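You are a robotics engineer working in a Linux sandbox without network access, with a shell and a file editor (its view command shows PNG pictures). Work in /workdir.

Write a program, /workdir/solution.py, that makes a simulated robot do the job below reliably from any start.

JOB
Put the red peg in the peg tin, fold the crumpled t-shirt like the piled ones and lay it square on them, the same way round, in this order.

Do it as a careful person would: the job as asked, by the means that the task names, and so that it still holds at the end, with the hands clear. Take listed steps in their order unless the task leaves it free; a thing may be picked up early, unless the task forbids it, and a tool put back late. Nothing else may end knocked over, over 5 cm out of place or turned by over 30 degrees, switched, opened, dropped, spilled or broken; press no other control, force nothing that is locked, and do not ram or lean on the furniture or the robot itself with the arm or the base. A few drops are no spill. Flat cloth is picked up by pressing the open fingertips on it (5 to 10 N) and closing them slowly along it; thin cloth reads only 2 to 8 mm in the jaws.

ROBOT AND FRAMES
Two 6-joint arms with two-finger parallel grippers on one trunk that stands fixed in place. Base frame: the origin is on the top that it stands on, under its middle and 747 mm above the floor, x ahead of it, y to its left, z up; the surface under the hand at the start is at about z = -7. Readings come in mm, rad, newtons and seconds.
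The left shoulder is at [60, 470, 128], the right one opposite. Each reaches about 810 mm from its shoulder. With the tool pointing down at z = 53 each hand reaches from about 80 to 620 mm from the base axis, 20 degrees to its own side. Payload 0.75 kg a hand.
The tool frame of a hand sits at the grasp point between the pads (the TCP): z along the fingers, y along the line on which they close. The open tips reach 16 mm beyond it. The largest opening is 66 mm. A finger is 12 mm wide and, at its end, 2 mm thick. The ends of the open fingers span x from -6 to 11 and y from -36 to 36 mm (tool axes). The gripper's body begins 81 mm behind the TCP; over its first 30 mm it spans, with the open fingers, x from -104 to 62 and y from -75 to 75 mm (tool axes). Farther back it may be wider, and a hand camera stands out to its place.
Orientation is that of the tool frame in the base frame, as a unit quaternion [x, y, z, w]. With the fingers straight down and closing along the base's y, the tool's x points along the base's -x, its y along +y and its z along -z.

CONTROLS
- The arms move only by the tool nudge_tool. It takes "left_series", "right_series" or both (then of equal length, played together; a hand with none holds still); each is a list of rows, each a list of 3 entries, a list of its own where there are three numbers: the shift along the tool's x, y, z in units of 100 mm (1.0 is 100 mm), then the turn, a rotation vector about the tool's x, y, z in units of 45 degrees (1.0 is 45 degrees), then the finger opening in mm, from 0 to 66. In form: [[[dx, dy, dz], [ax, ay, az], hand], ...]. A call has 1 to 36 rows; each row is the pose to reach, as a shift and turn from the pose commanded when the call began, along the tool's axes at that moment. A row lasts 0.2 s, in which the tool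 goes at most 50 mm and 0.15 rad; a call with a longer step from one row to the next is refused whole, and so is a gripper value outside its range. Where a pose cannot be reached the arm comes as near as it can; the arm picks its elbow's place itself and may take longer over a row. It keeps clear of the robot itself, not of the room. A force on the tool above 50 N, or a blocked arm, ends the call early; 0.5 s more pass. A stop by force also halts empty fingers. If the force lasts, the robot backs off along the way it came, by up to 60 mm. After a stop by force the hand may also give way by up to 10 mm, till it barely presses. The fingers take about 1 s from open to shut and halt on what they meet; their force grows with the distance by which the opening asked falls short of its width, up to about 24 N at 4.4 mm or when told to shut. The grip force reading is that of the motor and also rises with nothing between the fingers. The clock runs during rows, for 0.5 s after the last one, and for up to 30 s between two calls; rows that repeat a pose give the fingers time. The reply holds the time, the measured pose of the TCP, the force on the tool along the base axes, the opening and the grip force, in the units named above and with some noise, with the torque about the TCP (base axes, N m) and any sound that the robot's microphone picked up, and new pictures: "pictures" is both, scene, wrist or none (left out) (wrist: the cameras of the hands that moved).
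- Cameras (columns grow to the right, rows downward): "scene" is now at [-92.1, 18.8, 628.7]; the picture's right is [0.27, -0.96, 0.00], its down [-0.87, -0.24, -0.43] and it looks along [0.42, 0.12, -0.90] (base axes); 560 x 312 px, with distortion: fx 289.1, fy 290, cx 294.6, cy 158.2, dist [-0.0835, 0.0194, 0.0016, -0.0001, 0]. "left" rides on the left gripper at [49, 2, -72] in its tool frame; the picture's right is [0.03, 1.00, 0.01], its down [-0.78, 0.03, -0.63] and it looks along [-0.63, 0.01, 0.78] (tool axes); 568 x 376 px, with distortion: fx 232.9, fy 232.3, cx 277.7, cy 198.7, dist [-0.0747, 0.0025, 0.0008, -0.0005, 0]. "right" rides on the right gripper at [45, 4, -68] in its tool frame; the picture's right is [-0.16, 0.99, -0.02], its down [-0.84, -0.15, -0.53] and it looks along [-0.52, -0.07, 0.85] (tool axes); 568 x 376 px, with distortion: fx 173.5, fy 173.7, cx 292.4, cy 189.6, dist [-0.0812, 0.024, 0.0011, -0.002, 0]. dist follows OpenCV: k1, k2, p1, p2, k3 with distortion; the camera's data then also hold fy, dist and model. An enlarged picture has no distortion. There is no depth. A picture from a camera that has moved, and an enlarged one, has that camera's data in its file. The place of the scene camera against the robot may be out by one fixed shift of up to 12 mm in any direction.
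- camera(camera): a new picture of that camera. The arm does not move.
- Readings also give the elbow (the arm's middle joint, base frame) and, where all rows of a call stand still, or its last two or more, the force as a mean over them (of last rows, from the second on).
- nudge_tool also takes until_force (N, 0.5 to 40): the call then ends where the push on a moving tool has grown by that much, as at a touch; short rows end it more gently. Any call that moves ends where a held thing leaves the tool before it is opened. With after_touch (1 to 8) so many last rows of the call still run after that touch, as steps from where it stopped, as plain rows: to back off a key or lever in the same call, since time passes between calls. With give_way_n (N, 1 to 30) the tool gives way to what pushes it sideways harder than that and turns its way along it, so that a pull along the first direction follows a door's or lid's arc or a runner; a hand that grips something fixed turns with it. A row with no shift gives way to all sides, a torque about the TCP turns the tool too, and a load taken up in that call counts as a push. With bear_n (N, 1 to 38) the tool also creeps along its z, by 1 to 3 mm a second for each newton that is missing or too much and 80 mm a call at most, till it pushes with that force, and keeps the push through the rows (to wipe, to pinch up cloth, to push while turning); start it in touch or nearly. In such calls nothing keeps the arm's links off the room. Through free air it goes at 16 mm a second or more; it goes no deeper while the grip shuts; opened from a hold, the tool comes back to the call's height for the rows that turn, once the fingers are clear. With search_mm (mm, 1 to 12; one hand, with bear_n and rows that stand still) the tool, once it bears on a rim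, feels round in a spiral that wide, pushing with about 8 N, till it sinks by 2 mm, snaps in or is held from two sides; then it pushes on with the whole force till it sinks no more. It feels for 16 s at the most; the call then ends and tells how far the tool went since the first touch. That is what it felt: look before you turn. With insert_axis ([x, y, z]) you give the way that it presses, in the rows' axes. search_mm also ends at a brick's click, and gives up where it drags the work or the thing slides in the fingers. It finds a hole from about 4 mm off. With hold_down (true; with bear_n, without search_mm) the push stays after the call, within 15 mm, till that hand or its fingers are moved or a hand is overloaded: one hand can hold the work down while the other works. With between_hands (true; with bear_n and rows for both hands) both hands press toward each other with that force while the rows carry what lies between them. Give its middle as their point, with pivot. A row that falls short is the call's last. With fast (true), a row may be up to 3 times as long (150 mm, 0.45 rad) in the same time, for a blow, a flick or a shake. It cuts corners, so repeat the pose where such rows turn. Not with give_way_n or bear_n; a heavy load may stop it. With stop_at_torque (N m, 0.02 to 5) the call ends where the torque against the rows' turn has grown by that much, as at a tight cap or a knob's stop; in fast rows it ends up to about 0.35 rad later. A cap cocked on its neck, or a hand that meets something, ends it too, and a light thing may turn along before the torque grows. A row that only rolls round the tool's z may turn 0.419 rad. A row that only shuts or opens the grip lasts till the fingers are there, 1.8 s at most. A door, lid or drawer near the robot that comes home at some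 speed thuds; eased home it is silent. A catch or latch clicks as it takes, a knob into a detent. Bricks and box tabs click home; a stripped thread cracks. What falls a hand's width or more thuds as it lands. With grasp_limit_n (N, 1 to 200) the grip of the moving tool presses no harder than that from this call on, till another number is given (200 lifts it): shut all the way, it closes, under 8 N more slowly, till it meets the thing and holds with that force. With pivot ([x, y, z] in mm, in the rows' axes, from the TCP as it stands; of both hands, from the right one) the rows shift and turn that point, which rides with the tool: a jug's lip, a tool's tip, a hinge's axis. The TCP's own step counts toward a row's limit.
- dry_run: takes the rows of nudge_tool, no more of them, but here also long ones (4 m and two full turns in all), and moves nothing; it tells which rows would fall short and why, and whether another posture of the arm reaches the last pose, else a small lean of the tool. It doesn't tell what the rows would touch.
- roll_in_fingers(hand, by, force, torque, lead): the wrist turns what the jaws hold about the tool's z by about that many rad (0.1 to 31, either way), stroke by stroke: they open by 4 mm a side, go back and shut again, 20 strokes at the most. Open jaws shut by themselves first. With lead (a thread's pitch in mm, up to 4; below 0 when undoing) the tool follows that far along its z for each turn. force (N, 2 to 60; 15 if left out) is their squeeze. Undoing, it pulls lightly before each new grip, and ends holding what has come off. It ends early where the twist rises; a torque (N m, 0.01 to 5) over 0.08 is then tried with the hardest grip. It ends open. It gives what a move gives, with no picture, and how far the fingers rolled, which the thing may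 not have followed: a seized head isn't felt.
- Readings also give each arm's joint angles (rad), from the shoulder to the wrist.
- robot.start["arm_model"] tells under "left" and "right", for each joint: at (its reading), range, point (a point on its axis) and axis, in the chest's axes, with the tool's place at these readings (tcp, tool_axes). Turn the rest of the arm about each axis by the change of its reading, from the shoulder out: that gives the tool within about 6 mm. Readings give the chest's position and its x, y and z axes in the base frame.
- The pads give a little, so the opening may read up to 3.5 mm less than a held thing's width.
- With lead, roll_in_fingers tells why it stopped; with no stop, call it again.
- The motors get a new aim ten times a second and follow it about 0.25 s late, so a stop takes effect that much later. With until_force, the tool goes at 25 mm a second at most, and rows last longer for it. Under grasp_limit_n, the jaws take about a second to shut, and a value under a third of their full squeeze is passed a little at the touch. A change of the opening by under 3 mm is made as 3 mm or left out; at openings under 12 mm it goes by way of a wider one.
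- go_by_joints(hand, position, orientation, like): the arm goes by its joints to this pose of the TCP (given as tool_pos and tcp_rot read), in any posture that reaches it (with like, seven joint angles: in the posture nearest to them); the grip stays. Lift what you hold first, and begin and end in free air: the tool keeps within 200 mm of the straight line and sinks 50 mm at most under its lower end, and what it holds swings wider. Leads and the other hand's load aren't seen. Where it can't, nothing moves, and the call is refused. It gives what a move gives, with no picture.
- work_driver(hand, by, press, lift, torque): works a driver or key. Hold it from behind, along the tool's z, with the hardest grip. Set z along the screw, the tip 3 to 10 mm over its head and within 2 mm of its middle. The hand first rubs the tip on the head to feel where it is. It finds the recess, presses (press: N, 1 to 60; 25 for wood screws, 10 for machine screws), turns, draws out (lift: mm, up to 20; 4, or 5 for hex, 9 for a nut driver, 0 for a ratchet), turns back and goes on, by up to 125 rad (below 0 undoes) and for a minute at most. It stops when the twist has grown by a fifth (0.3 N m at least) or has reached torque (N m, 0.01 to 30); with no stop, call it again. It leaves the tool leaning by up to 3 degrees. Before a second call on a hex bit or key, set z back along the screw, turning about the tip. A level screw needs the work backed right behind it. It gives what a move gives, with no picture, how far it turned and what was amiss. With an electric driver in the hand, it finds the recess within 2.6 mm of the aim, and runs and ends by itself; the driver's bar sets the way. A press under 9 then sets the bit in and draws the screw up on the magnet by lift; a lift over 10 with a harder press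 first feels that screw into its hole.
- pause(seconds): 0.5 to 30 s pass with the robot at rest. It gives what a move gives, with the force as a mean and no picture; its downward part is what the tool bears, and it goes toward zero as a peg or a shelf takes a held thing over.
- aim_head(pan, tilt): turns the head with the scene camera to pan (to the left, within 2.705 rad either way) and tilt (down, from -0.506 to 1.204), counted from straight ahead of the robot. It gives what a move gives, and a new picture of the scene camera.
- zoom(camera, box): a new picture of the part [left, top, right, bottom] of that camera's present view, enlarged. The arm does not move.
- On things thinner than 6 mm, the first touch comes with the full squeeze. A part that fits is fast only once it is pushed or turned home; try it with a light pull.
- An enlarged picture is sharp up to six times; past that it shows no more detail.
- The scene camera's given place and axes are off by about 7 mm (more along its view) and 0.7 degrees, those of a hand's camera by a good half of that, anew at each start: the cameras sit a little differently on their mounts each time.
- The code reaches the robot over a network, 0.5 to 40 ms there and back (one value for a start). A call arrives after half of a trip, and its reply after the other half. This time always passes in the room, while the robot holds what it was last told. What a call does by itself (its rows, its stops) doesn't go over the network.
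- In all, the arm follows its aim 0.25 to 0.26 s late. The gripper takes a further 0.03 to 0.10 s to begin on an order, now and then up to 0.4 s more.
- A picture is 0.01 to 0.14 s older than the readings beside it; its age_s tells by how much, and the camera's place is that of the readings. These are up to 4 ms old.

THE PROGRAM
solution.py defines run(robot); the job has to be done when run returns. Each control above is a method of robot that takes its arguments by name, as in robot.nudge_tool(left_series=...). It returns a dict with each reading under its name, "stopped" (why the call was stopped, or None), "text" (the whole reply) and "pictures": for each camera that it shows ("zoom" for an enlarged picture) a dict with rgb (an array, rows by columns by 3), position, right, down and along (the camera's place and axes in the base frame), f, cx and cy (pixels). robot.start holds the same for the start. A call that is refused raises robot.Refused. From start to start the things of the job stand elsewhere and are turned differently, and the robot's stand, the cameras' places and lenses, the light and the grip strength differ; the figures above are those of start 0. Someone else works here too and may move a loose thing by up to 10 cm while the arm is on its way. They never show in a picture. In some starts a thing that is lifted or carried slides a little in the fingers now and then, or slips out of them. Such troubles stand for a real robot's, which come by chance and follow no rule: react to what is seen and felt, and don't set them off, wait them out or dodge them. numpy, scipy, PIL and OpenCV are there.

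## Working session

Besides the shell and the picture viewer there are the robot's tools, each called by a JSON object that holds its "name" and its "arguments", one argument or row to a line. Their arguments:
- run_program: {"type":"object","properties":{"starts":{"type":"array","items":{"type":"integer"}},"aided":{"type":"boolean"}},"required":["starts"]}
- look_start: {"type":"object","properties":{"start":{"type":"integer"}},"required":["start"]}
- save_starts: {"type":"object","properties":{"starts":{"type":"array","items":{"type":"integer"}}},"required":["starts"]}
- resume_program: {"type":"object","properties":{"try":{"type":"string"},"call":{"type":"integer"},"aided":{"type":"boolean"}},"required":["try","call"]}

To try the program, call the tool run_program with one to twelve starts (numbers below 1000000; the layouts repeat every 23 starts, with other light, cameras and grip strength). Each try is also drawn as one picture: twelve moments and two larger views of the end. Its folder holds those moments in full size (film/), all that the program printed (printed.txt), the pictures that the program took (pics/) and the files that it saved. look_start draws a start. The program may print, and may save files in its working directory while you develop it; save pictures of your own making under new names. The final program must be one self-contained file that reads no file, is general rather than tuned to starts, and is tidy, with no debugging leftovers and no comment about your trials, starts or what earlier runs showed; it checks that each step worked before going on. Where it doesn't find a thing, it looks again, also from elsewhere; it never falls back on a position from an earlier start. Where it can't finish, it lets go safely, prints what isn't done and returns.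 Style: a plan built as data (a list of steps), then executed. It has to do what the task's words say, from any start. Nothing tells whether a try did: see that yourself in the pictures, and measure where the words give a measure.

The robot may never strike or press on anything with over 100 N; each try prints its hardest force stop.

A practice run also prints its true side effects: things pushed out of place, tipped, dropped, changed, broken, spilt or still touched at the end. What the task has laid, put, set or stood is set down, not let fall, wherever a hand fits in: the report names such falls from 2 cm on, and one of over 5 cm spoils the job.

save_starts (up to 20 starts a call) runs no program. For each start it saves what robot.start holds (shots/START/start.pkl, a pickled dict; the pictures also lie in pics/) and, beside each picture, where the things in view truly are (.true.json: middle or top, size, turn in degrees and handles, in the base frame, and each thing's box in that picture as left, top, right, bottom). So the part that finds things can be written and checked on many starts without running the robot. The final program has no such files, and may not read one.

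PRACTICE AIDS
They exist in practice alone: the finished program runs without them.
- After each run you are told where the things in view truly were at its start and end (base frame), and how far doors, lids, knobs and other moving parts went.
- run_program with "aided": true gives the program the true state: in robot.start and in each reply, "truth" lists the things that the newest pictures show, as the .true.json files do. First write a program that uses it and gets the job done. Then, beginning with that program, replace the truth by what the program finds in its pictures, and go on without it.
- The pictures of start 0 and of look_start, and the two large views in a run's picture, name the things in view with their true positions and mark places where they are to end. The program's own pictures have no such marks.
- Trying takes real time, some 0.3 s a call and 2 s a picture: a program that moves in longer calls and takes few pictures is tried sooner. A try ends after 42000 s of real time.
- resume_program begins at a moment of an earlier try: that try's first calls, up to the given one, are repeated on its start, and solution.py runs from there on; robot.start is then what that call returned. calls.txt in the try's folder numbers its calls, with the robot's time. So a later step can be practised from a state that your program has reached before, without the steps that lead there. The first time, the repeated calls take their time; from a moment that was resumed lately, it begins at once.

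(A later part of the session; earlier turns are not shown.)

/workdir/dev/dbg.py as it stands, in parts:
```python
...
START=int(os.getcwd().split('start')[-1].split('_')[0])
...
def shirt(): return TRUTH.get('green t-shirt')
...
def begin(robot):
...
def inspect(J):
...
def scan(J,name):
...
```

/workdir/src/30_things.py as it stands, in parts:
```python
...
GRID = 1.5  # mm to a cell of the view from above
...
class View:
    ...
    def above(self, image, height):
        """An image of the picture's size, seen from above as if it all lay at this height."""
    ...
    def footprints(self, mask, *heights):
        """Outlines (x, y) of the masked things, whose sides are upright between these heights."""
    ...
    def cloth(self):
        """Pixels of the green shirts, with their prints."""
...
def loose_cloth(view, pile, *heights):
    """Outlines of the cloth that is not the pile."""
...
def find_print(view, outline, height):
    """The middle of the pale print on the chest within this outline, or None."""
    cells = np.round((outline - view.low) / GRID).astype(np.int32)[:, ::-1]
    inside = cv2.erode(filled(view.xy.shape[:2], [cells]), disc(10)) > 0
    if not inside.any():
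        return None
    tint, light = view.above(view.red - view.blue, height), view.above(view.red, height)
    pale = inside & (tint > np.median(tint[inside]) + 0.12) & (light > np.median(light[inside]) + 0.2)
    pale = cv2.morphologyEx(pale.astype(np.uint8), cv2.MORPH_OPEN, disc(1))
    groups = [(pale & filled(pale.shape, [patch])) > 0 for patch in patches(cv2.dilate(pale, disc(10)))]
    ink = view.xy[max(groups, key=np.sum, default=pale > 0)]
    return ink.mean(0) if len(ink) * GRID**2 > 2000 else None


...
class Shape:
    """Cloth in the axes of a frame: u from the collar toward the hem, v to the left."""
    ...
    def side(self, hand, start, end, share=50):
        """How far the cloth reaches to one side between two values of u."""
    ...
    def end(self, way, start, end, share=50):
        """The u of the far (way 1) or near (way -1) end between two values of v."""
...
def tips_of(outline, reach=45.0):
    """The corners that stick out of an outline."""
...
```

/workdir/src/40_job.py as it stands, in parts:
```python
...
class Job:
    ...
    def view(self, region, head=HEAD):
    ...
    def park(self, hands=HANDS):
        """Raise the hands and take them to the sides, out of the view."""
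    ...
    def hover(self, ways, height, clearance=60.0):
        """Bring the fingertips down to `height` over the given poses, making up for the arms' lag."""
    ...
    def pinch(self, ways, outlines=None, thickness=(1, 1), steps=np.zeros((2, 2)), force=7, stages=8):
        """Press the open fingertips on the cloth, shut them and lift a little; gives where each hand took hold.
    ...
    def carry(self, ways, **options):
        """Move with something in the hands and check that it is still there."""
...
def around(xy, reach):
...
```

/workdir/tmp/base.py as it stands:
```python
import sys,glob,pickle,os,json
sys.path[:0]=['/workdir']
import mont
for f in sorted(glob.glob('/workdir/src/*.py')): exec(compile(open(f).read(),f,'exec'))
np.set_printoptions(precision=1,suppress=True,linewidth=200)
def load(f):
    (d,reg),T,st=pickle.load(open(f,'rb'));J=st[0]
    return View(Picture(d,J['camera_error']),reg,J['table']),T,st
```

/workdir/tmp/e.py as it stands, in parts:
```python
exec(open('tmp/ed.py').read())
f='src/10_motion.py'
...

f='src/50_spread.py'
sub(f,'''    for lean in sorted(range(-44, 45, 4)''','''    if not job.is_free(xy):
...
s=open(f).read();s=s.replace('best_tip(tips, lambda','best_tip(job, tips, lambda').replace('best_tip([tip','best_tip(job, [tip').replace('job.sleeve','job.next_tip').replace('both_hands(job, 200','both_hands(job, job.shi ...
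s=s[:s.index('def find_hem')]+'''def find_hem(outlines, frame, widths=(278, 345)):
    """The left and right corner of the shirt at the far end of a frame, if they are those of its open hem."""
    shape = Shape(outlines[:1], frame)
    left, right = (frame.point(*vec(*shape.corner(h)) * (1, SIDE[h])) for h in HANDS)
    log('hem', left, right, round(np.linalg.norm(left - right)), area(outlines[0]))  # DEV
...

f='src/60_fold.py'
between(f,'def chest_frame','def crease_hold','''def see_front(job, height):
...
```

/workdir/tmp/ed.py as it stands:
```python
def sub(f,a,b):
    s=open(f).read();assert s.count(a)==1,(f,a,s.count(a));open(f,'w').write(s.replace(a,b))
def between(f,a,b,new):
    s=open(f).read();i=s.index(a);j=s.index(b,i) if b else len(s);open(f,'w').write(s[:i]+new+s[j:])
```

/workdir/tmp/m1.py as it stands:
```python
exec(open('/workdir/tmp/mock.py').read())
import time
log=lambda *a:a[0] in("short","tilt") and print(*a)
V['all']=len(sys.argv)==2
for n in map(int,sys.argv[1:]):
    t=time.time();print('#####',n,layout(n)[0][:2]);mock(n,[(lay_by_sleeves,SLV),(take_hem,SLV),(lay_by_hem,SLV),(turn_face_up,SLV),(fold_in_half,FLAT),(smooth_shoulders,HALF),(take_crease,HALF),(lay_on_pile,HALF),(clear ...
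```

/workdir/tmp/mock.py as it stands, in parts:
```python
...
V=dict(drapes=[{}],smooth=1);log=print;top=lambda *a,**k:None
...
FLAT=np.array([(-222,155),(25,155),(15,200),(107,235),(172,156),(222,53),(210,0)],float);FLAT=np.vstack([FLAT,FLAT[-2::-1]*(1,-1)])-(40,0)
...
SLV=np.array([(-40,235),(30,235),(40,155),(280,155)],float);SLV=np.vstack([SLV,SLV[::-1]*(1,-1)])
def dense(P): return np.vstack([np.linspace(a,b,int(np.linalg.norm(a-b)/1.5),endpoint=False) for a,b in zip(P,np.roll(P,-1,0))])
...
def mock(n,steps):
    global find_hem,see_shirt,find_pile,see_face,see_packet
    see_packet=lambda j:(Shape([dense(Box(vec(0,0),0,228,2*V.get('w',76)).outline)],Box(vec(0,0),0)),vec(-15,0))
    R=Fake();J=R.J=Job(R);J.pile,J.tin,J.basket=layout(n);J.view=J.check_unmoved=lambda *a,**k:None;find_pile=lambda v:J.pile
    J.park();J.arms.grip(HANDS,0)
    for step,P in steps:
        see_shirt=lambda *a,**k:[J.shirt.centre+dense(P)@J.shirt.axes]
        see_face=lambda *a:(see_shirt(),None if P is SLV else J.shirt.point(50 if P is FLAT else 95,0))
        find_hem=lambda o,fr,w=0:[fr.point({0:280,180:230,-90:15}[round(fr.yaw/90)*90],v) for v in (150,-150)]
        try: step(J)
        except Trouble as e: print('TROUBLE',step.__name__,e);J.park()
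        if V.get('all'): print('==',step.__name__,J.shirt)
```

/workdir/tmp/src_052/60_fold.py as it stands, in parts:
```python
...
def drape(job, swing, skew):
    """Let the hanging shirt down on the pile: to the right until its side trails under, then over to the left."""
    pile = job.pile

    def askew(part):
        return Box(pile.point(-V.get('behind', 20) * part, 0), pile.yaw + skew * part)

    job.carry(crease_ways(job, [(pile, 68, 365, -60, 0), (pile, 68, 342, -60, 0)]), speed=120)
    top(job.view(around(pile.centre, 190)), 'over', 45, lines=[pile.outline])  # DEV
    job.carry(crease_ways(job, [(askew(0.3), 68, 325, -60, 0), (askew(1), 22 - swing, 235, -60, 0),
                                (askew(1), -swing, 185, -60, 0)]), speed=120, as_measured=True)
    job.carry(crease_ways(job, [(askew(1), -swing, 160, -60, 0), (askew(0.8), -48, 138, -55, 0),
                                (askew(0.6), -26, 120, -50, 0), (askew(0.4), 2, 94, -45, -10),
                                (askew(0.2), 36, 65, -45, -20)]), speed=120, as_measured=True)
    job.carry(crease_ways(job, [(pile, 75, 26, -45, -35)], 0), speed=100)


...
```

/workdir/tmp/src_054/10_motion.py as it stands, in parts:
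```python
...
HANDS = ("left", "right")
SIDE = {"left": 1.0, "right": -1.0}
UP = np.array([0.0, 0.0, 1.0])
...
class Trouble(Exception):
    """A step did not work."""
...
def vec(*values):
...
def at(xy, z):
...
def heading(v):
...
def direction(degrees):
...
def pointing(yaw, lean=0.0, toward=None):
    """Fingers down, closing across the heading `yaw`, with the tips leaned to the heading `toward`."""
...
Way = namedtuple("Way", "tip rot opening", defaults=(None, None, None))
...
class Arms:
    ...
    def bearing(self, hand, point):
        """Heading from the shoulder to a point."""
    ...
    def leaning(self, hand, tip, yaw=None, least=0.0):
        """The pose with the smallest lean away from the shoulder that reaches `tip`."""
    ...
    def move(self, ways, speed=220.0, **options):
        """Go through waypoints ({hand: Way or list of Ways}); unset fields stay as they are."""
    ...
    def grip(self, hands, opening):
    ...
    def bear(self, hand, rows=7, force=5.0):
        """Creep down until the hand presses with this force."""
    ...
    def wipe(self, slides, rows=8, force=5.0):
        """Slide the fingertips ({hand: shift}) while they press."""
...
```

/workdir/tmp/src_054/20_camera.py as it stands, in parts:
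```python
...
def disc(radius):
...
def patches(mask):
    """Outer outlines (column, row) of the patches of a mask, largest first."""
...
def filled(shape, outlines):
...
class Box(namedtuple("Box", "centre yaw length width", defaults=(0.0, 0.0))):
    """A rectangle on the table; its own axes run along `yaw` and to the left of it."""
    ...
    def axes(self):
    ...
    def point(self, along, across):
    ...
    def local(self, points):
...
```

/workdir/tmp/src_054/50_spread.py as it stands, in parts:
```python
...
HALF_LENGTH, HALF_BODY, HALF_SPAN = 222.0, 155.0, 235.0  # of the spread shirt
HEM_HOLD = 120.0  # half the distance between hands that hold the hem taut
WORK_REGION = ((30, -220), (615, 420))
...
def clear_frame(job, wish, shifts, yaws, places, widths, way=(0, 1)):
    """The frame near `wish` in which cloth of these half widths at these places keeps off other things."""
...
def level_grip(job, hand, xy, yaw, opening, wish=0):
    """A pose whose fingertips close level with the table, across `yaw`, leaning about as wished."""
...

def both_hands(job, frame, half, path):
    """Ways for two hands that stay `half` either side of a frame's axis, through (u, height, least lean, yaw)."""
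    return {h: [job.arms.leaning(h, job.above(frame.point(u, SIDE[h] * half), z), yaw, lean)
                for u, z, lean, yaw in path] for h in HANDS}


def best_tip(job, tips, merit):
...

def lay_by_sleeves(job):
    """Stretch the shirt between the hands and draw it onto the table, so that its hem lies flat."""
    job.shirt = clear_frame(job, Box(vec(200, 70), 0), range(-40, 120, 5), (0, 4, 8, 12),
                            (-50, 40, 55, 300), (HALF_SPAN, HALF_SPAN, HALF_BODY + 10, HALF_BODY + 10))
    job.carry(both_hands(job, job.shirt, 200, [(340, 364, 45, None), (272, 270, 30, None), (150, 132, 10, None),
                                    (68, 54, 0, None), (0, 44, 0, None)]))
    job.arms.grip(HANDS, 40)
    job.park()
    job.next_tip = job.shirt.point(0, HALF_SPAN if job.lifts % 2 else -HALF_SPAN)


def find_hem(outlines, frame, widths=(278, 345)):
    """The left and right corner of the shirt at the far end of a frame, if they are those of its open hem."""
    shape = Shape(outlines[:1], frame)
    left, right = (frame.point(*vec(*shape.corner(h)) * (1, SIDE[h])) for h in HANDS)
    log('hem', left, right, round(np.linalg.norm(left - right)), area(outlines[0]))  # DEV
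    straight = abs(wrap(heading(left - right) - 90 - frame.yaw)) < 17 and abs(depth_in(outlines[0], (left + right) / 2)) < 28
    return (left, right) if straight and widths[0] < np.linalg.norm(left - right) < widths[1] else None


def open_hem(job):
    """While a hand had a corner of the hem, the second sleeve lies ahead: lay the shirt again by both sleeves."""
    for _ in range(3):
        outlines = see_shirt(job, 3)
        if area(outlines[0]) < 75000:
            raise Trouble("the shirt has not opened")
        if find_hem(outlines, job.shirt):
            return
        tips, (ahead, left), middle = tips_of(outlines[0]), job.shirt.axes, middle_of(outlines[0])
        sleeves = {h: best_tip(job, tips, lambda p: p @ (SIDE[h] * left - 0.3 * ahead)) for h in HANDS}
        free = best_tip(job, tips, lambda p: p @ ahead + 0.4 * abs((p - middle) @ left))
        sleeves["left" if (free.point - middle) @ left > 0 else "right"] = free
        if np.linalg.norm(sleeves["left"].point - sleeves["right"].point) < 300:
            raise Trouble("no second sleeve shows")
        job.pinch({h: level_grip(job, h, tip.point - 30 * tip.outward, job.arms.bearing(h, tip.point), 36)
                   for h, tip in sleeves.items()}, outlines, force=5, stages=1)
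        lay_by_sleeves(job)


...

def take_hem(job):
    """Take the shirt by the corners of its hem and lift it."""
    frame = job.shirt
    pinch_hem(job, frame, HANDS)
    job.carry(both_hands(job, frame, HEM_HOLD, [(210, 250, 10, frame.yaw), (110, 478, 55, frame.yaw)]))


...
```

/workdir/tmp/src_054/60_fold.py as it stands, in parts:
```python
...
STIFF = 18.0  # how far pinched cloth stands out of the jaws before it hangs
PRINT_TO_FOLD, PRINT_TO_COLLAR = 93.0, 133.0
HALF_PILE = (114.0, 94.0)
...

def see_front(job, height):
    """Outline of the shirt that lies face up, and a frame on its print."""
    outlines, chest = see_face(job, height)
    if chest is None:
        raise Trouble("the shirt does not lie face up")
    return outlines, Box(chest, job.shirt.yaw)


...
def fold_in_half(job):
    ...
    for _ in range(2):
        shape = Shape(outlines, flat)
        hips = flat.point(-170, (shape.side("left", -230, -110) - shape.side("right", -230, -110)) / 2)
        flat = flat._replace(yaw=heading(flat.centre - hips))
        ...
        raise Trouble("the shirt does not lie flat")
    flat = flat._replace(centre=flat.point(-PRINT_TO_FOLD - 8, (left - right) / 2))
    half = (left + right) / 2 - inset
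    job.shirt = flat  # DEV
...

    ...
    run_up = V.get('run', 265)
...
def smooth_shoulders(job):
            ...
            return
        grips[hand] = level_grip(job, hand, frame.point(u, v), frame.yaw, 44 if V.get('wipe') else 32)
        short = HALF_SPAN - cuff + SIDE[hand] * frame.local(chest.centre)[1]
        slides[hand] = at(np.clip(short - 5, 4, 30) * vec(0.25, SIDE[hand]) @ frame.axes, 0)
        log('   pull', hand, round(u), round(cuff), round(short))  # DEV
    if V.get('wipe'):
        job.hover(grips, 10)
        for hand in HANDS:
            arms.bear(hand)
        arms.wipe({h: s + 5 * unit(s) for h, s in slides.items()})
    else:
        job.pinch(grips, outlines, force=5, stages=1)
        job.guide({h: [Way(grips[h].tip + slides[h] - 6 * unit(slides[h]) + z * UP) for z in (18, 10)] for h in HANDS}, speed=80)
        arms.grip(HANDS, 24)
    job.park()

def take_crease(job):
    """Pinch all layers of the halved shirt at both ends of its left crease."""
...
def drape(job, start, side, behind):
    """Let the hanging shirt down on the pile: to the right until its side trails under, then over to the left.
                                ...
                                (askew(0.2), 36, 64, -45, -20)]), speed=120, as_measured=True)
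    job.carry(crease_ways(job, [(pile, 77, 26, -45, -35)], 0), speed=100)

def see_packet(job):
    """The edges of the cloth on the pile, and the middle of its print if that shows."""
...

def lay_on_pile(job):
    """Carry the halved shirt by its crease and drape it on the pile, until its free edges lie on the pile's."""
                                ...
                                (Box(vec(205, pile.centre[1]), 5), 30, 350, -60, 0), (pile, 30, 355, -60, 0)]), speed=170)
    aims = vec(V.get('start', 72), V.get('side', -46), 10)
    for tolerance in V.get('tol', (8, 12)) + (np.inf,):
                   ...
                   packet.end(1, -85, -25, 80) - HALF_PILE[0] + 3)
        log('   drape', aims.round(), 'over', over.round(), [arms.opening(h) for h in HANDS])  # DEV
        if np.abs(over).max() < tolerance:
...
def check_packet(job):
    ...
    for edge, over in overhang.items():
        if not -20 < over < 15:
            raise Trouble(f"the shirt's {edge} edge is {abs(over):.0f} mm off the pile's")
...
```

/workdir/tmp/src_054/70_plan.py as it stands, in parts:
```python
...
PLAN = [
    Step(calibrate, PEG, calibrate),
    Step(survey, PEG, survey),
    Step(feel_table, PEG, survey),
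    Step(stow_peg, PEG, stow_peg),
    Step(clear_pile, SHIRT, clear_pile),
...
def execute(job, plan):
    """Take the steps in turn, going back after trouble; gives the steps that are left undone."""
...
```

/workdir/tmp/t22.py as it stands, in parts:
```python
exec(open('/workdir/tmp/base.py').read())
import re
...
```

```bash
cd /workdir
cat > tmp/t23.py <<'E'
exec(open('/workdir/tmp/base.py').read())
def fp(view, outline, height,k,k2,fl):
    cells = np.round((outline - view.low) / GRID).astype(np.int32)[:, ::-1]
    inside = cv2.erode(filled(view.xy.shape[:2], [cells]), disc(10)) > 0
    tint, light = view.above(view.red - view.blue, height), view.above(view.red, height)
    sat=np.median(view.above(view.green-view.red,height)[inside])
    a,b=(0.12,0.2) if k is None else (min(k*sat,fl),min(k2*sat,0.2))
    pale = inside & (tint > np.median(tint[inside]) + a) & (light > np.median(light[inside]) + b)
    pale = cv2.morphologyEx(pale.astype(np.uint8), cv2.MORPH_OPEN, disc(1))
    groups = [(pale & filled(pale.shape, [patch])) > 0 for patch in patches(cv2.dilate(pale, disc(10)))]
    ink = view.xy[max(groups, key=np.sum, default=pale > 0)]
    return len(ink)*GRID**2,sat,ink.mean(0) if len(ink) else vec(0,0)
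R={}
for f in sorted(glob.glob('/workdir/runs/05[0124]_*/k_*')):
    n=f.split('/k_')[-1].split('_',1)[1][:-4]
    if n not in('final','see_front','open_hem','take_hem'): continue
    if n in('open_hem','take_hem') and int(f.split('/k_')[-1].split('_')[0])>3: continue
    v,T,st=load(f);B=Box(*st[0]['pile'][1])
    o,h=(v.footprints(v.cloth(),63)[0],67) if n=='final' else (loose_cloth(v,B,5)[0],9)
    r=[fp(v,o,h,*p) for p in((None,0,0),(.25,.45,.12),(.22,.4,.12),(.2,.35,.15))]
    R.setdefault(n if n in('final','see_front') else 'back',[]).append((f[14:],[x[0] for x in r]+[r[0][1]*100]+[np.linalg.norm(x[2]-r[0][2]) for x in r[1:]]))
for n in R:
    A=np.array([x[1] for x in R[n]]);print(n,len(A));o=np.argsort(A[:,0])
    for j in list(o[:7 if n!='back' else 0])+[o[len(o)//2]]+list(o[-3:]): print('  ',R[n][j][0],A[j].round())
    print('  max',A.max(0).round())
E
python3 tmp/t23.py
```

```text
final 44
   054_start496/k_14_final.pkl [1418. 4122. 4342. 4484.   21.    1.    1.    1.]
   050_start367/k_17_final.pkl [3337. 3429. 3553. 3652.   42.    0.    0.    1.]
   054_start490/k_16_final.pkl [3454. 3805. 3910. 3998.   33.    0.    0.    1.]
   050_start379/k_17_final.pkl [3710. 3830. 3962. 4057.   40.    0.    0.    0.]
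   054_start484/k_16_final.pkl [3764. 3870. 4014. 4169.   42.    0.    0.    1.]
   054_start485/k_14_final.pkl [3816. 3832. 3920. 4041.   45.    0.    0.    0.]
   052_start513/k_16_final.pkl [3861. 3974. 4118. 4250.   41.    0.    0.    0.]
   054_start483/k_16_final.pkl [4064. 4586. 4709. 4813.   30.    0.    0.    0.]
   051_start480/k_12_final.pkl [4916. 4916. 4943. 5098.   50.    0.    0.    0.]
   050_start480/k_17_final.pkl [4946. 4946. 4984. 5123.   50.    0.    0.    0.]
   052_start520/k_67_final.pkl [5314. 5314. 5314. 5409.   53.    0.    0.    0.]
  max [5314. 5314. 5314. 5522.   57.    1.    2.    4.]
back 24
   054_start492/k_03_open_hem.pkl [  0.  32.  79. 119.  28. 517. 516. 482.]
   052_start520/k_03_open_hem.pkl [115. 115. 115. 180.  55.   0.   0.   3.]
   052_start505/k_03_open_hem.pkl [ 261.  605. 1510. 1958.   46.   15.   42.   49.]
   052_start519/k_03_open_hem.pkl [2218. 2218. 2252. 2324.   49.    0.    0.    0.]
  max [2218. 2218. 2252. 2324.   55.  517.  516.  482.]
see_front 31
   054_start496/k_06_see_front.pkl [2538. 5524. 5753. 5900.   23.    9.    9.   10.]
   054_start485/k_09_see_front.pkl [3904. 3935. 4075. 4180.   45.    0.    0.    0.]
   054_start483/k_08_see_front.pkl [3926. 4820. 4990. 5085.   30.    1.    1.    1.]
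   054_start483/k_06_see_front.pkl [3953. 4642. 4799. 4907.   31.    1.    1.    1.]
   054_start493/k_09_see_front.pkl [3962. 4192. 4316. 4412.   38.    0.    0.    0.]
   054_start496/k_09_see_front.pkl [3971. 5614. 5728. 5832.   22.    3.    4.    4.]
   054_start496/k_08_see_front.pkl [4111. 5638. 5758. 5864.   22.    4.    4.    4.]
   054_start484/k_09_see_front.pkl [4529. 4736. 4914. 5029.   41.    0.    0.    1.]
   054_start489/k_09_see_front.pkl [5022. 5314. 5486. 5643.   39.    0.    1.    1.]
   054_start493/k_06_see_front.pkl [5049. 5283. 5422. 5589.   39.    0.    1.    1.]
   054_start492/k_06_see_front.pkl [5146. 6003. 6363. 6604.   29.    1.    4.    5.]
  max [5146. 6003. 6363. 6604.   46.    9.    9.   10.]
```

```bash
cd /workdir; python3 - <<'E'
exec(open('tmp/ed.py').read())
sub('src/30_things.py','''    pale = inside & (tint > np.median(tint[inside]) + 0.12) & (light > np.median(light[inside]) + 0.2)
''','''    vivid = min(np.median(view.above(view.green - view.red, height)[inside]), 0.48)
    pale = inside & (tint > np.median(tint[inside]) + 0.25 * vivid) & (light > np.median(light[inside]) + 0.43 * vivid)
''')
E
cat > tmp/t24.py <<'E'
exec(open('/workdir/tmp/base.py').read())
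import re
R=[]
for d in sorted(glob.glob('/workdir/runs/05[124]_start*')):
    ks=sorted(glob.glob(d+'/k_*'),key=lambda f:int(f.split('/k_')[-1].split('_')[0]))
    for n,f in enumerate(ks[:-1]):
        if 'halfhang' not in f: continue
        v,T,st=load(ks[n-1]);B=Box(*st[0]['pile'][1]);o=loose_cloth(v,B,3)[:1];flat=Box(find_print(v,o[0],7),Box(*st[0]['shirt'][1]).yaw)
        for _ in range(2):
            shape = Shape(o, flat);hips = flat.point(-170, (shape.side("left", -230, -110) - shape.side("right", -230, -110)) / 2);flat = flat._replace(yaw=heading(flat.centre - hips))
        sh=Shape(o,flat);a=[-sh.end(-1,-100,100),sh.end(1,-80,80,70),sh.side('left',-125,-75)+sh.side('right',-125,-75),flat.local(vec(*T['green t-shirt']['neck'][:2]))[0]]
        v,T,st=load(ks[n+1]);o=loose_cloth(v,B,6)[:1];p=find_print(v,o[0],10)
        if p is None: continue
        S=Box(p,Box(*st[0]['shirt'][1]).yaw);sh=Shape(o,S);fold=sh.end(-1,-115,115);t=T['green t-shirt']
        R.append(a+[-fold,S.local(vec(*t['neck'][:2]))[0]-fold,*(S.local(np.array(t['own_corners'])[:2,:2])[:,0]-fold),int(d.split('start')[-1])])
R=np.array(R);print('hem collar width trueneck | print-fold neck-fold hems');print(R[np.argsort(R[:,5])].round().astype(int));np.set_printoptions(precision=2);print(np.corrcoef(R[:,:6].T));print(R.mean(0),R.std(0))
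E
python3 tmp/t24.py
```

```text
hem collar width trueneck | print-fold neck-fold hems
[[282 101 292  66  80 183 200 189 493]
 [282 111 293  95  82 189 201 206 367]
 [276 125 311  99  87 191 180 199 460]
 [315 112 310  84  84 192 193 204 460]
 [327 101 304  74  86 193 195 204 519]
 [282 110 299  93  89 196 199 195 484]
 [278 116 293  94  88 199 195 206 367]
 [269 117 291  92  93 201 198 176 494]
 [287 110 311  89  89 204 191 179 483]
 [302 122 303 106  90 205 187 187 488]
 [269 118 285 103  88 205 186 164 501]
 [274 122 304 106  89 205 187 183 490]
 [260 122 314  94  88 207 184 184 496]
 [278 120 293 101  89 207 206 181 340]
 [275 115 300 100  89 208 195 209 379]
 [267 113 294  96  94 208 195 180 508]
 [268 122 286 105  91 209 189 157 501]
 [312 124 311 103  96 211 195 163 500]
 [274 122 310 102  93 211 201 195 480]
 [269 121 311  74  95 211 131 200 494]
 [286 121 307  83  93 211 207 184 508]
 [308 128 314  90  92 212 183 195 513]
 [282 107 299  89  94 212 207 189 379]
 [274 117 302 101  92 213 196 168 492]
 [261 123 308 106  96 213 128 200 520]
 [267 123 308  96  96 213 175 197 489]
 [287 121 303 103  99 215 148 200 520]
 [272 114 308  95  95 215 178 186 491]
 [268 120 298  97  95 216 186 175 485]
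 [256 124 305 110  95 217 168 190 520]
 [256 123 313 108  96 217 173 199 520]
 [268 124 317  94  99 217 155 183 505]
 [265 123 309 108 100 218 188 152 362]
 [261 128 314 109  99 218 185 181 520]
 [265 129 305 110 100 220 194 171 505]
 [256 118 303 113  95 224 184 176 487]
 [262 123 315  61 105 225 143 162 486]
 [266 119 294 108  98 227 181 190 487]]
[[ 1.   -0.39  0.05 -0.36 -0.43 -0.51]
 [-0.39  1.    0.42  0.51  0.59  0.61]
 [ 0.05  0.42  1.   -0.09  0.42  0.33]
 [-0.36  0.51 -0.09  1.    0.23  0.39]
 [-0.43  0.59  0.42  0.23  1.    0.9 ]
 [-0.51  0.61  0.33  0.39  0.9   1.  ]]
[276.42 118.75 303.63  96.18  92.64 208.83 183.89 185.77 476.13] [16.71  6.63  8.38 12.04  5.35 10.03 19.3  14.45 50.24]
```

```bash
cd /workdir; python3 - <<'E'
exec(open('tmp/ed.py').read())
f='src/50_spread.py'
between(f,'def lay_by_sleeves','def find_hem','''def lay_by_sleeves(job, half=SLEEVE_HOLD):
    """Stretch the shirt between the hands and draw it onto the table, so that its hem lies flat."""
    job.shirt = clear_frame(job, Box(vec(200, 70), 0), range(-40, 120, 5), (0, 4, 8, 12),
                            (-50, 40, 55, 300), (HALF_SPAN, HALF_SPAN, HALF_BODY + 10, HALF_BODY + 10))
    path = (340, 364, 45), (272, 270, 30), (150, 132, 10), (68, 54, 0), (0, 44, 0)
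    job.carry(both_hands(job, job.shirt, half, path))
    job.arms.grip(HANDS, 40)
    job.park()
    job.next_tip = job.shirt.point(0, HALF_SPAN if job.lifts % 2 else -HALF_SPAN)


def pinch_sleeves(job, outlines, sleeves):
    """Pinch a tip with each hand; gives half the distance at which the hands hold the shirt taut."""
    span = np.linalg.norm(sleeves["left"].point - sleeves["right"].point)
    if span < 300:
        raise Trouble("no second sleeve shows")
    job.pinch({h: level_grip(job, h, tip.point - 28 * tip.outward, job.arms.bearing(h, tip.point), 36)
               for h, tip in sleeves.items()}, outlines, force=5, stages=1)
    return min(span / 2, SLEEVE_HOLD)


''')
sub(f,'def find_hem(outlines, frame, widths=(278, 345)):','def find_hem(outlines, frame):')
sub(f,'widths[0] < np.linalg.norm(left - right) < widths[1]','278 < np.linalg.norm(left - right) < 345')
between(f,'''        if np.linalg.norm(sleeves["left"].point - sleeves["right"].point) < 300:''',None,'''        lay_by_sleeves(job, pinch_sleeves(job, outlines, sleeves))


def take_hem(job):
    """Take the shirt by the corners of its hem and lift it."""
    frame, outlines = job.shirt, see_shirt(job, 3)
    corners = find_hem(outlines, frame)
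    if not corners:
        raise Trouble("the hem does not lie open")
    yaw = heading(corners[0] - corners[1]) - 90
    job.pinch({h: level_grip(job, h, Box(corner, yaw).point(-24, -SIDE[h] * 22), yaw, 42)
               for h, corner in zip(HANDS, corners)}, outlines, (2.6, 2.6), [-7 * direction(yaw)] * 2)
    job.carry(both_hands(job, frame, HEM_HOLD, [(210, 250, 10), (110, 478, 55)], frame.yaw))


def lay_by_hem(job):
    """Lay the shirt that hangs by its hem out flat, collar ahead, and brush the fingers off its corners."""
    arms = job.arms
    job.shirt = lane = clear_frame(job, Box(vec(345, 95), 0), range(-50, 70, 5), (-4, 0, 4),
                                   (-215, 25, 45, 130, 200), (HALF_BODY + 10, HALF_BODY + 10, 210, 220, 110))
    far = min(190, 190 - 0.9 * (lane.point(190, 0)[1] - 130))
    job.carry(both_hands(job, lane, HEM_HOLD, [(far - 12, 470, 60)], lane.yaw), speed=150)
    path = (far, 428, 60), (far - 40, 395, 50), (-12, 212, 10), (-160, 62, 0), (-218, 20, 0)
    job.carry(both_hands(job, lane, HEM_HOLD, path, lane.yaw))
    arms.grip(HANDS, 22)
    arms.move({h: Way(arms.aim[h].tip + at(SIDE[h] * 22 * lane.axes[1], 4)) for h in HANDS})
    job.park()


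def outermost_tips(job, outlines, left, right):
    """For each hand the tip that lies farthest toward its heading."""
    tips = tips_of(outlines[0])
    return {h: best_tip(job, tips, lambda p: p @ direction(toward)) for h, toward in zip(HANDS, (left, right))}


def turn_face_up(job):
    """If the shirt lies face down, set it down crosswise, let the hands change sleeves, and spread it again."""
    arms = job.arms
    outlines, chest = see_face(job, 3)
    if V.get('flip'): V['flip'] -= 1; chest = None  # DEV
    if chest is not None:
        return
    half = pinch_sleeves(job, outlines, outermost_tips(job, outlines, 65, -65)) - 12
    path = ((420, 90), 0, 200), ((360, 80), 25, 300), ((340, 70), 55, 300), ((335, 50), 82, 270), ((335, 80), 82, 30)
    job.carry({h: [arms.leaning(h, job.above(Box(vec(*centre), yaw).point(0, SIDE[h] * half), z), yaw - 25 * SIDE[h])
                   for centre, yaw, z in path] for h in HANDS})
    arms.grip(HANDS, 40)
    job.park()
    outlines = see_shirt(job, 8)
    lay_by_sleeves(job, pinch_sleeves(job, outlines, outermost_tips(job, outlines, -8, 172)))
    for step in (open_hem, take_hem, lay_by_hem):
        step(job)
''')
sub(f,'''def both_hands(job, frame, half, path):
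    """Ways for two hands that stay `half` either side of a frame's axis, through (u, height, least lean, yaw)."""
    return {h: [job.arms.leaning(h, job.above(frame.point(u, SIDE[h] * half), z), yaw, lean)
                for u, z, lean, yaw in path] for h in HANDS}''','''def both_hands(job, frame, half, path, yaw=None):
    """Ways for two hands that stay `half` either side of a frame's axis, through (u, height, least lean)."""
    return {h: [job.arms.leaning(h, job.above(frame.point(u, SIDE[h] * half), z), yaw, lean)
                for u, z, lean in path] for h in HANDS}''')
sub(f,'HEM_HOLD = 120.0  # half the distance between hands that hold the hem taut','HEM_HOLD, SLEEVE_HOLD = 120.0, 200.0  # half the distance between hands that hold the shirt taut')
f='src/60_fold.py'
sub(f,"""    flat = flat._replace(centre=flat.point(-PRINT_TO_FOLD - 8, (left - right) / 2))
""","""    collar = np.clip(shape.end(1, -80, 80, 70), 100, 122)
    flat = flat._replace(centre=flat.point(collar - HALF_LENGTH - 4, (left - right) / 2))
""")
sub(f,"PRINT_TO_FOLD, PRINT_TO_COLLAR = 93.0, 133.0","PRINT_TO_FOLD, PRINT_TO_COLLAR = 98.0, 133.0")
sub(f,"44 if V.get('wipe') else 32","44")
sub(f,"np.clip(short - 5, 4, 30)","np.clip(short, 9, 35)")
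between(f,"    if V.get('wipe'):","def take_crease",'''    job.hover(grips, 10)
    for hand in HANDS:
        arms.bear(hand)
    arms.wipe(slides)
    job.park()


''')
between(f,"    aims = vec(V.get('start', 72)","        log('   drape'",'''    aims = vec(72, -56, 10)
    for tolerance in V.get('tol', (11, 14)) + (np.inf,):
        drape(job, *aims)
        over = drape_error(job)
''')
sub(f,"def lay_on_pile(job):",'''def drape_error(job):
    """How far the shoulder, the side and the collar end of the held shirt lie beyond where they should."""
    packet, _ = see_packet(job)
    shoulder, side = (packet.side("right", *stretch) - HALF_PILE[1] for stretch in ((30, 80), (-55, -10)))
    hidden = side < -24  # by the forearm, as not even the pile shows
    return vec(shoulder, shoulder if hidden else side, packet.end(1, -85, -25, 80) - HALF_PILE[0]) + 2


def lay_on_pile(job):''')
sub(f,"if not -20 < over < 15:","if not -22 < over < 19:")
sub(f,"(pile, 77, 26, -45, -35)","(pile, 75, 26, -45, -35)")
sub('tmp/mock.py',"""{0:280,180:230,-90:15}[round(fr.yaw/90)*90]""","280")
sub('tmp/mock.py',"        try: step(J)","""        if step is turn_face_up:
            see_face=lambda *a:([J.shirt.centre+(40,0)+dense(FLAT)@J.shirt.axes],None)
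            see_shirt=lambda j,z,**k:[J.shirt.centre+dense(P)@J.shirt.axes] if z==3 else [vec(335,80)+(dense(SLV)*(.4,.88))@Box(0,82).axes]
        try: step(J)""")
E
python3 tmp/m1.py 0 13 1 | grep -v 'tilt right\|^short'
```

```text
##### 0 (array([  36., -235.]), -3.0)
1.6
##### 13 (array([ -18., -229.]), -1.0)
1.4
##### 1 (array([   8., -235.]), -5.0)
1.6
```

```bash
cd /workdir; python3 - <<'E'
exec(open('tmp/ed.py').read())
sub('src/50_spread.py','min(span / 2, SLEEVE_HOLD)','min(span / 2 - 10, SLEEVE_HOLD)')
sub('src/50_spread.py','65, -65)) - 12','65, -65)) - 8')
E
cat >> dev/dbg.py <<'E'
def pat(J):
    A=J.arms;P=J.pile;h='right'
    def note(n): J.view(around(P.centre,190));log('   pat',n,shirt()['top_z']-J.table,shirt()['centre'][2]-J.table)
    note('before')
    for u,v in ((55,-60),(-55,-60),(-70,0),(-55,55)):
        A.move({h:[Way(J.above(P.point(u,v),135),pointing(P.yaw+90),56),Way(J.above(P.point(u,v),88))]})
        A.bear(h,rows=14,force=9);A.move({h:Way(A.aim[h].tip+70*UP)})
    J.park([h]);note('after')
E
cat > dev/f3.py <<'E'
S={506:{},507:{},509:{},510:{},511:{},512:{},514:{},515:{},516:{},517:dict(flip=1,cap=360),518:dict(flip=1,cap=360),521:dict(flip=1,cap=360)}
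def run(robot):
    i=list(S).index(START)
    V.update(cap=330);V.update(S[START]);log(V)
    J=begin(robot)
    PLAN[-1]=PLAN[-1]._replace(tries=1)
    if V.get('flip'):
        k=[s.do for s in PLAN].index(turn_face_up);PLAN.insert(k,PLAN[k])
    execute(J,PLAN)
    if J.on_pile: scan(J,'scan');pat(J);see_packet(J);inspect(J)
E
sh mk.sh f3; cp -r src tmp/src_055
```

```text
(no output)
```

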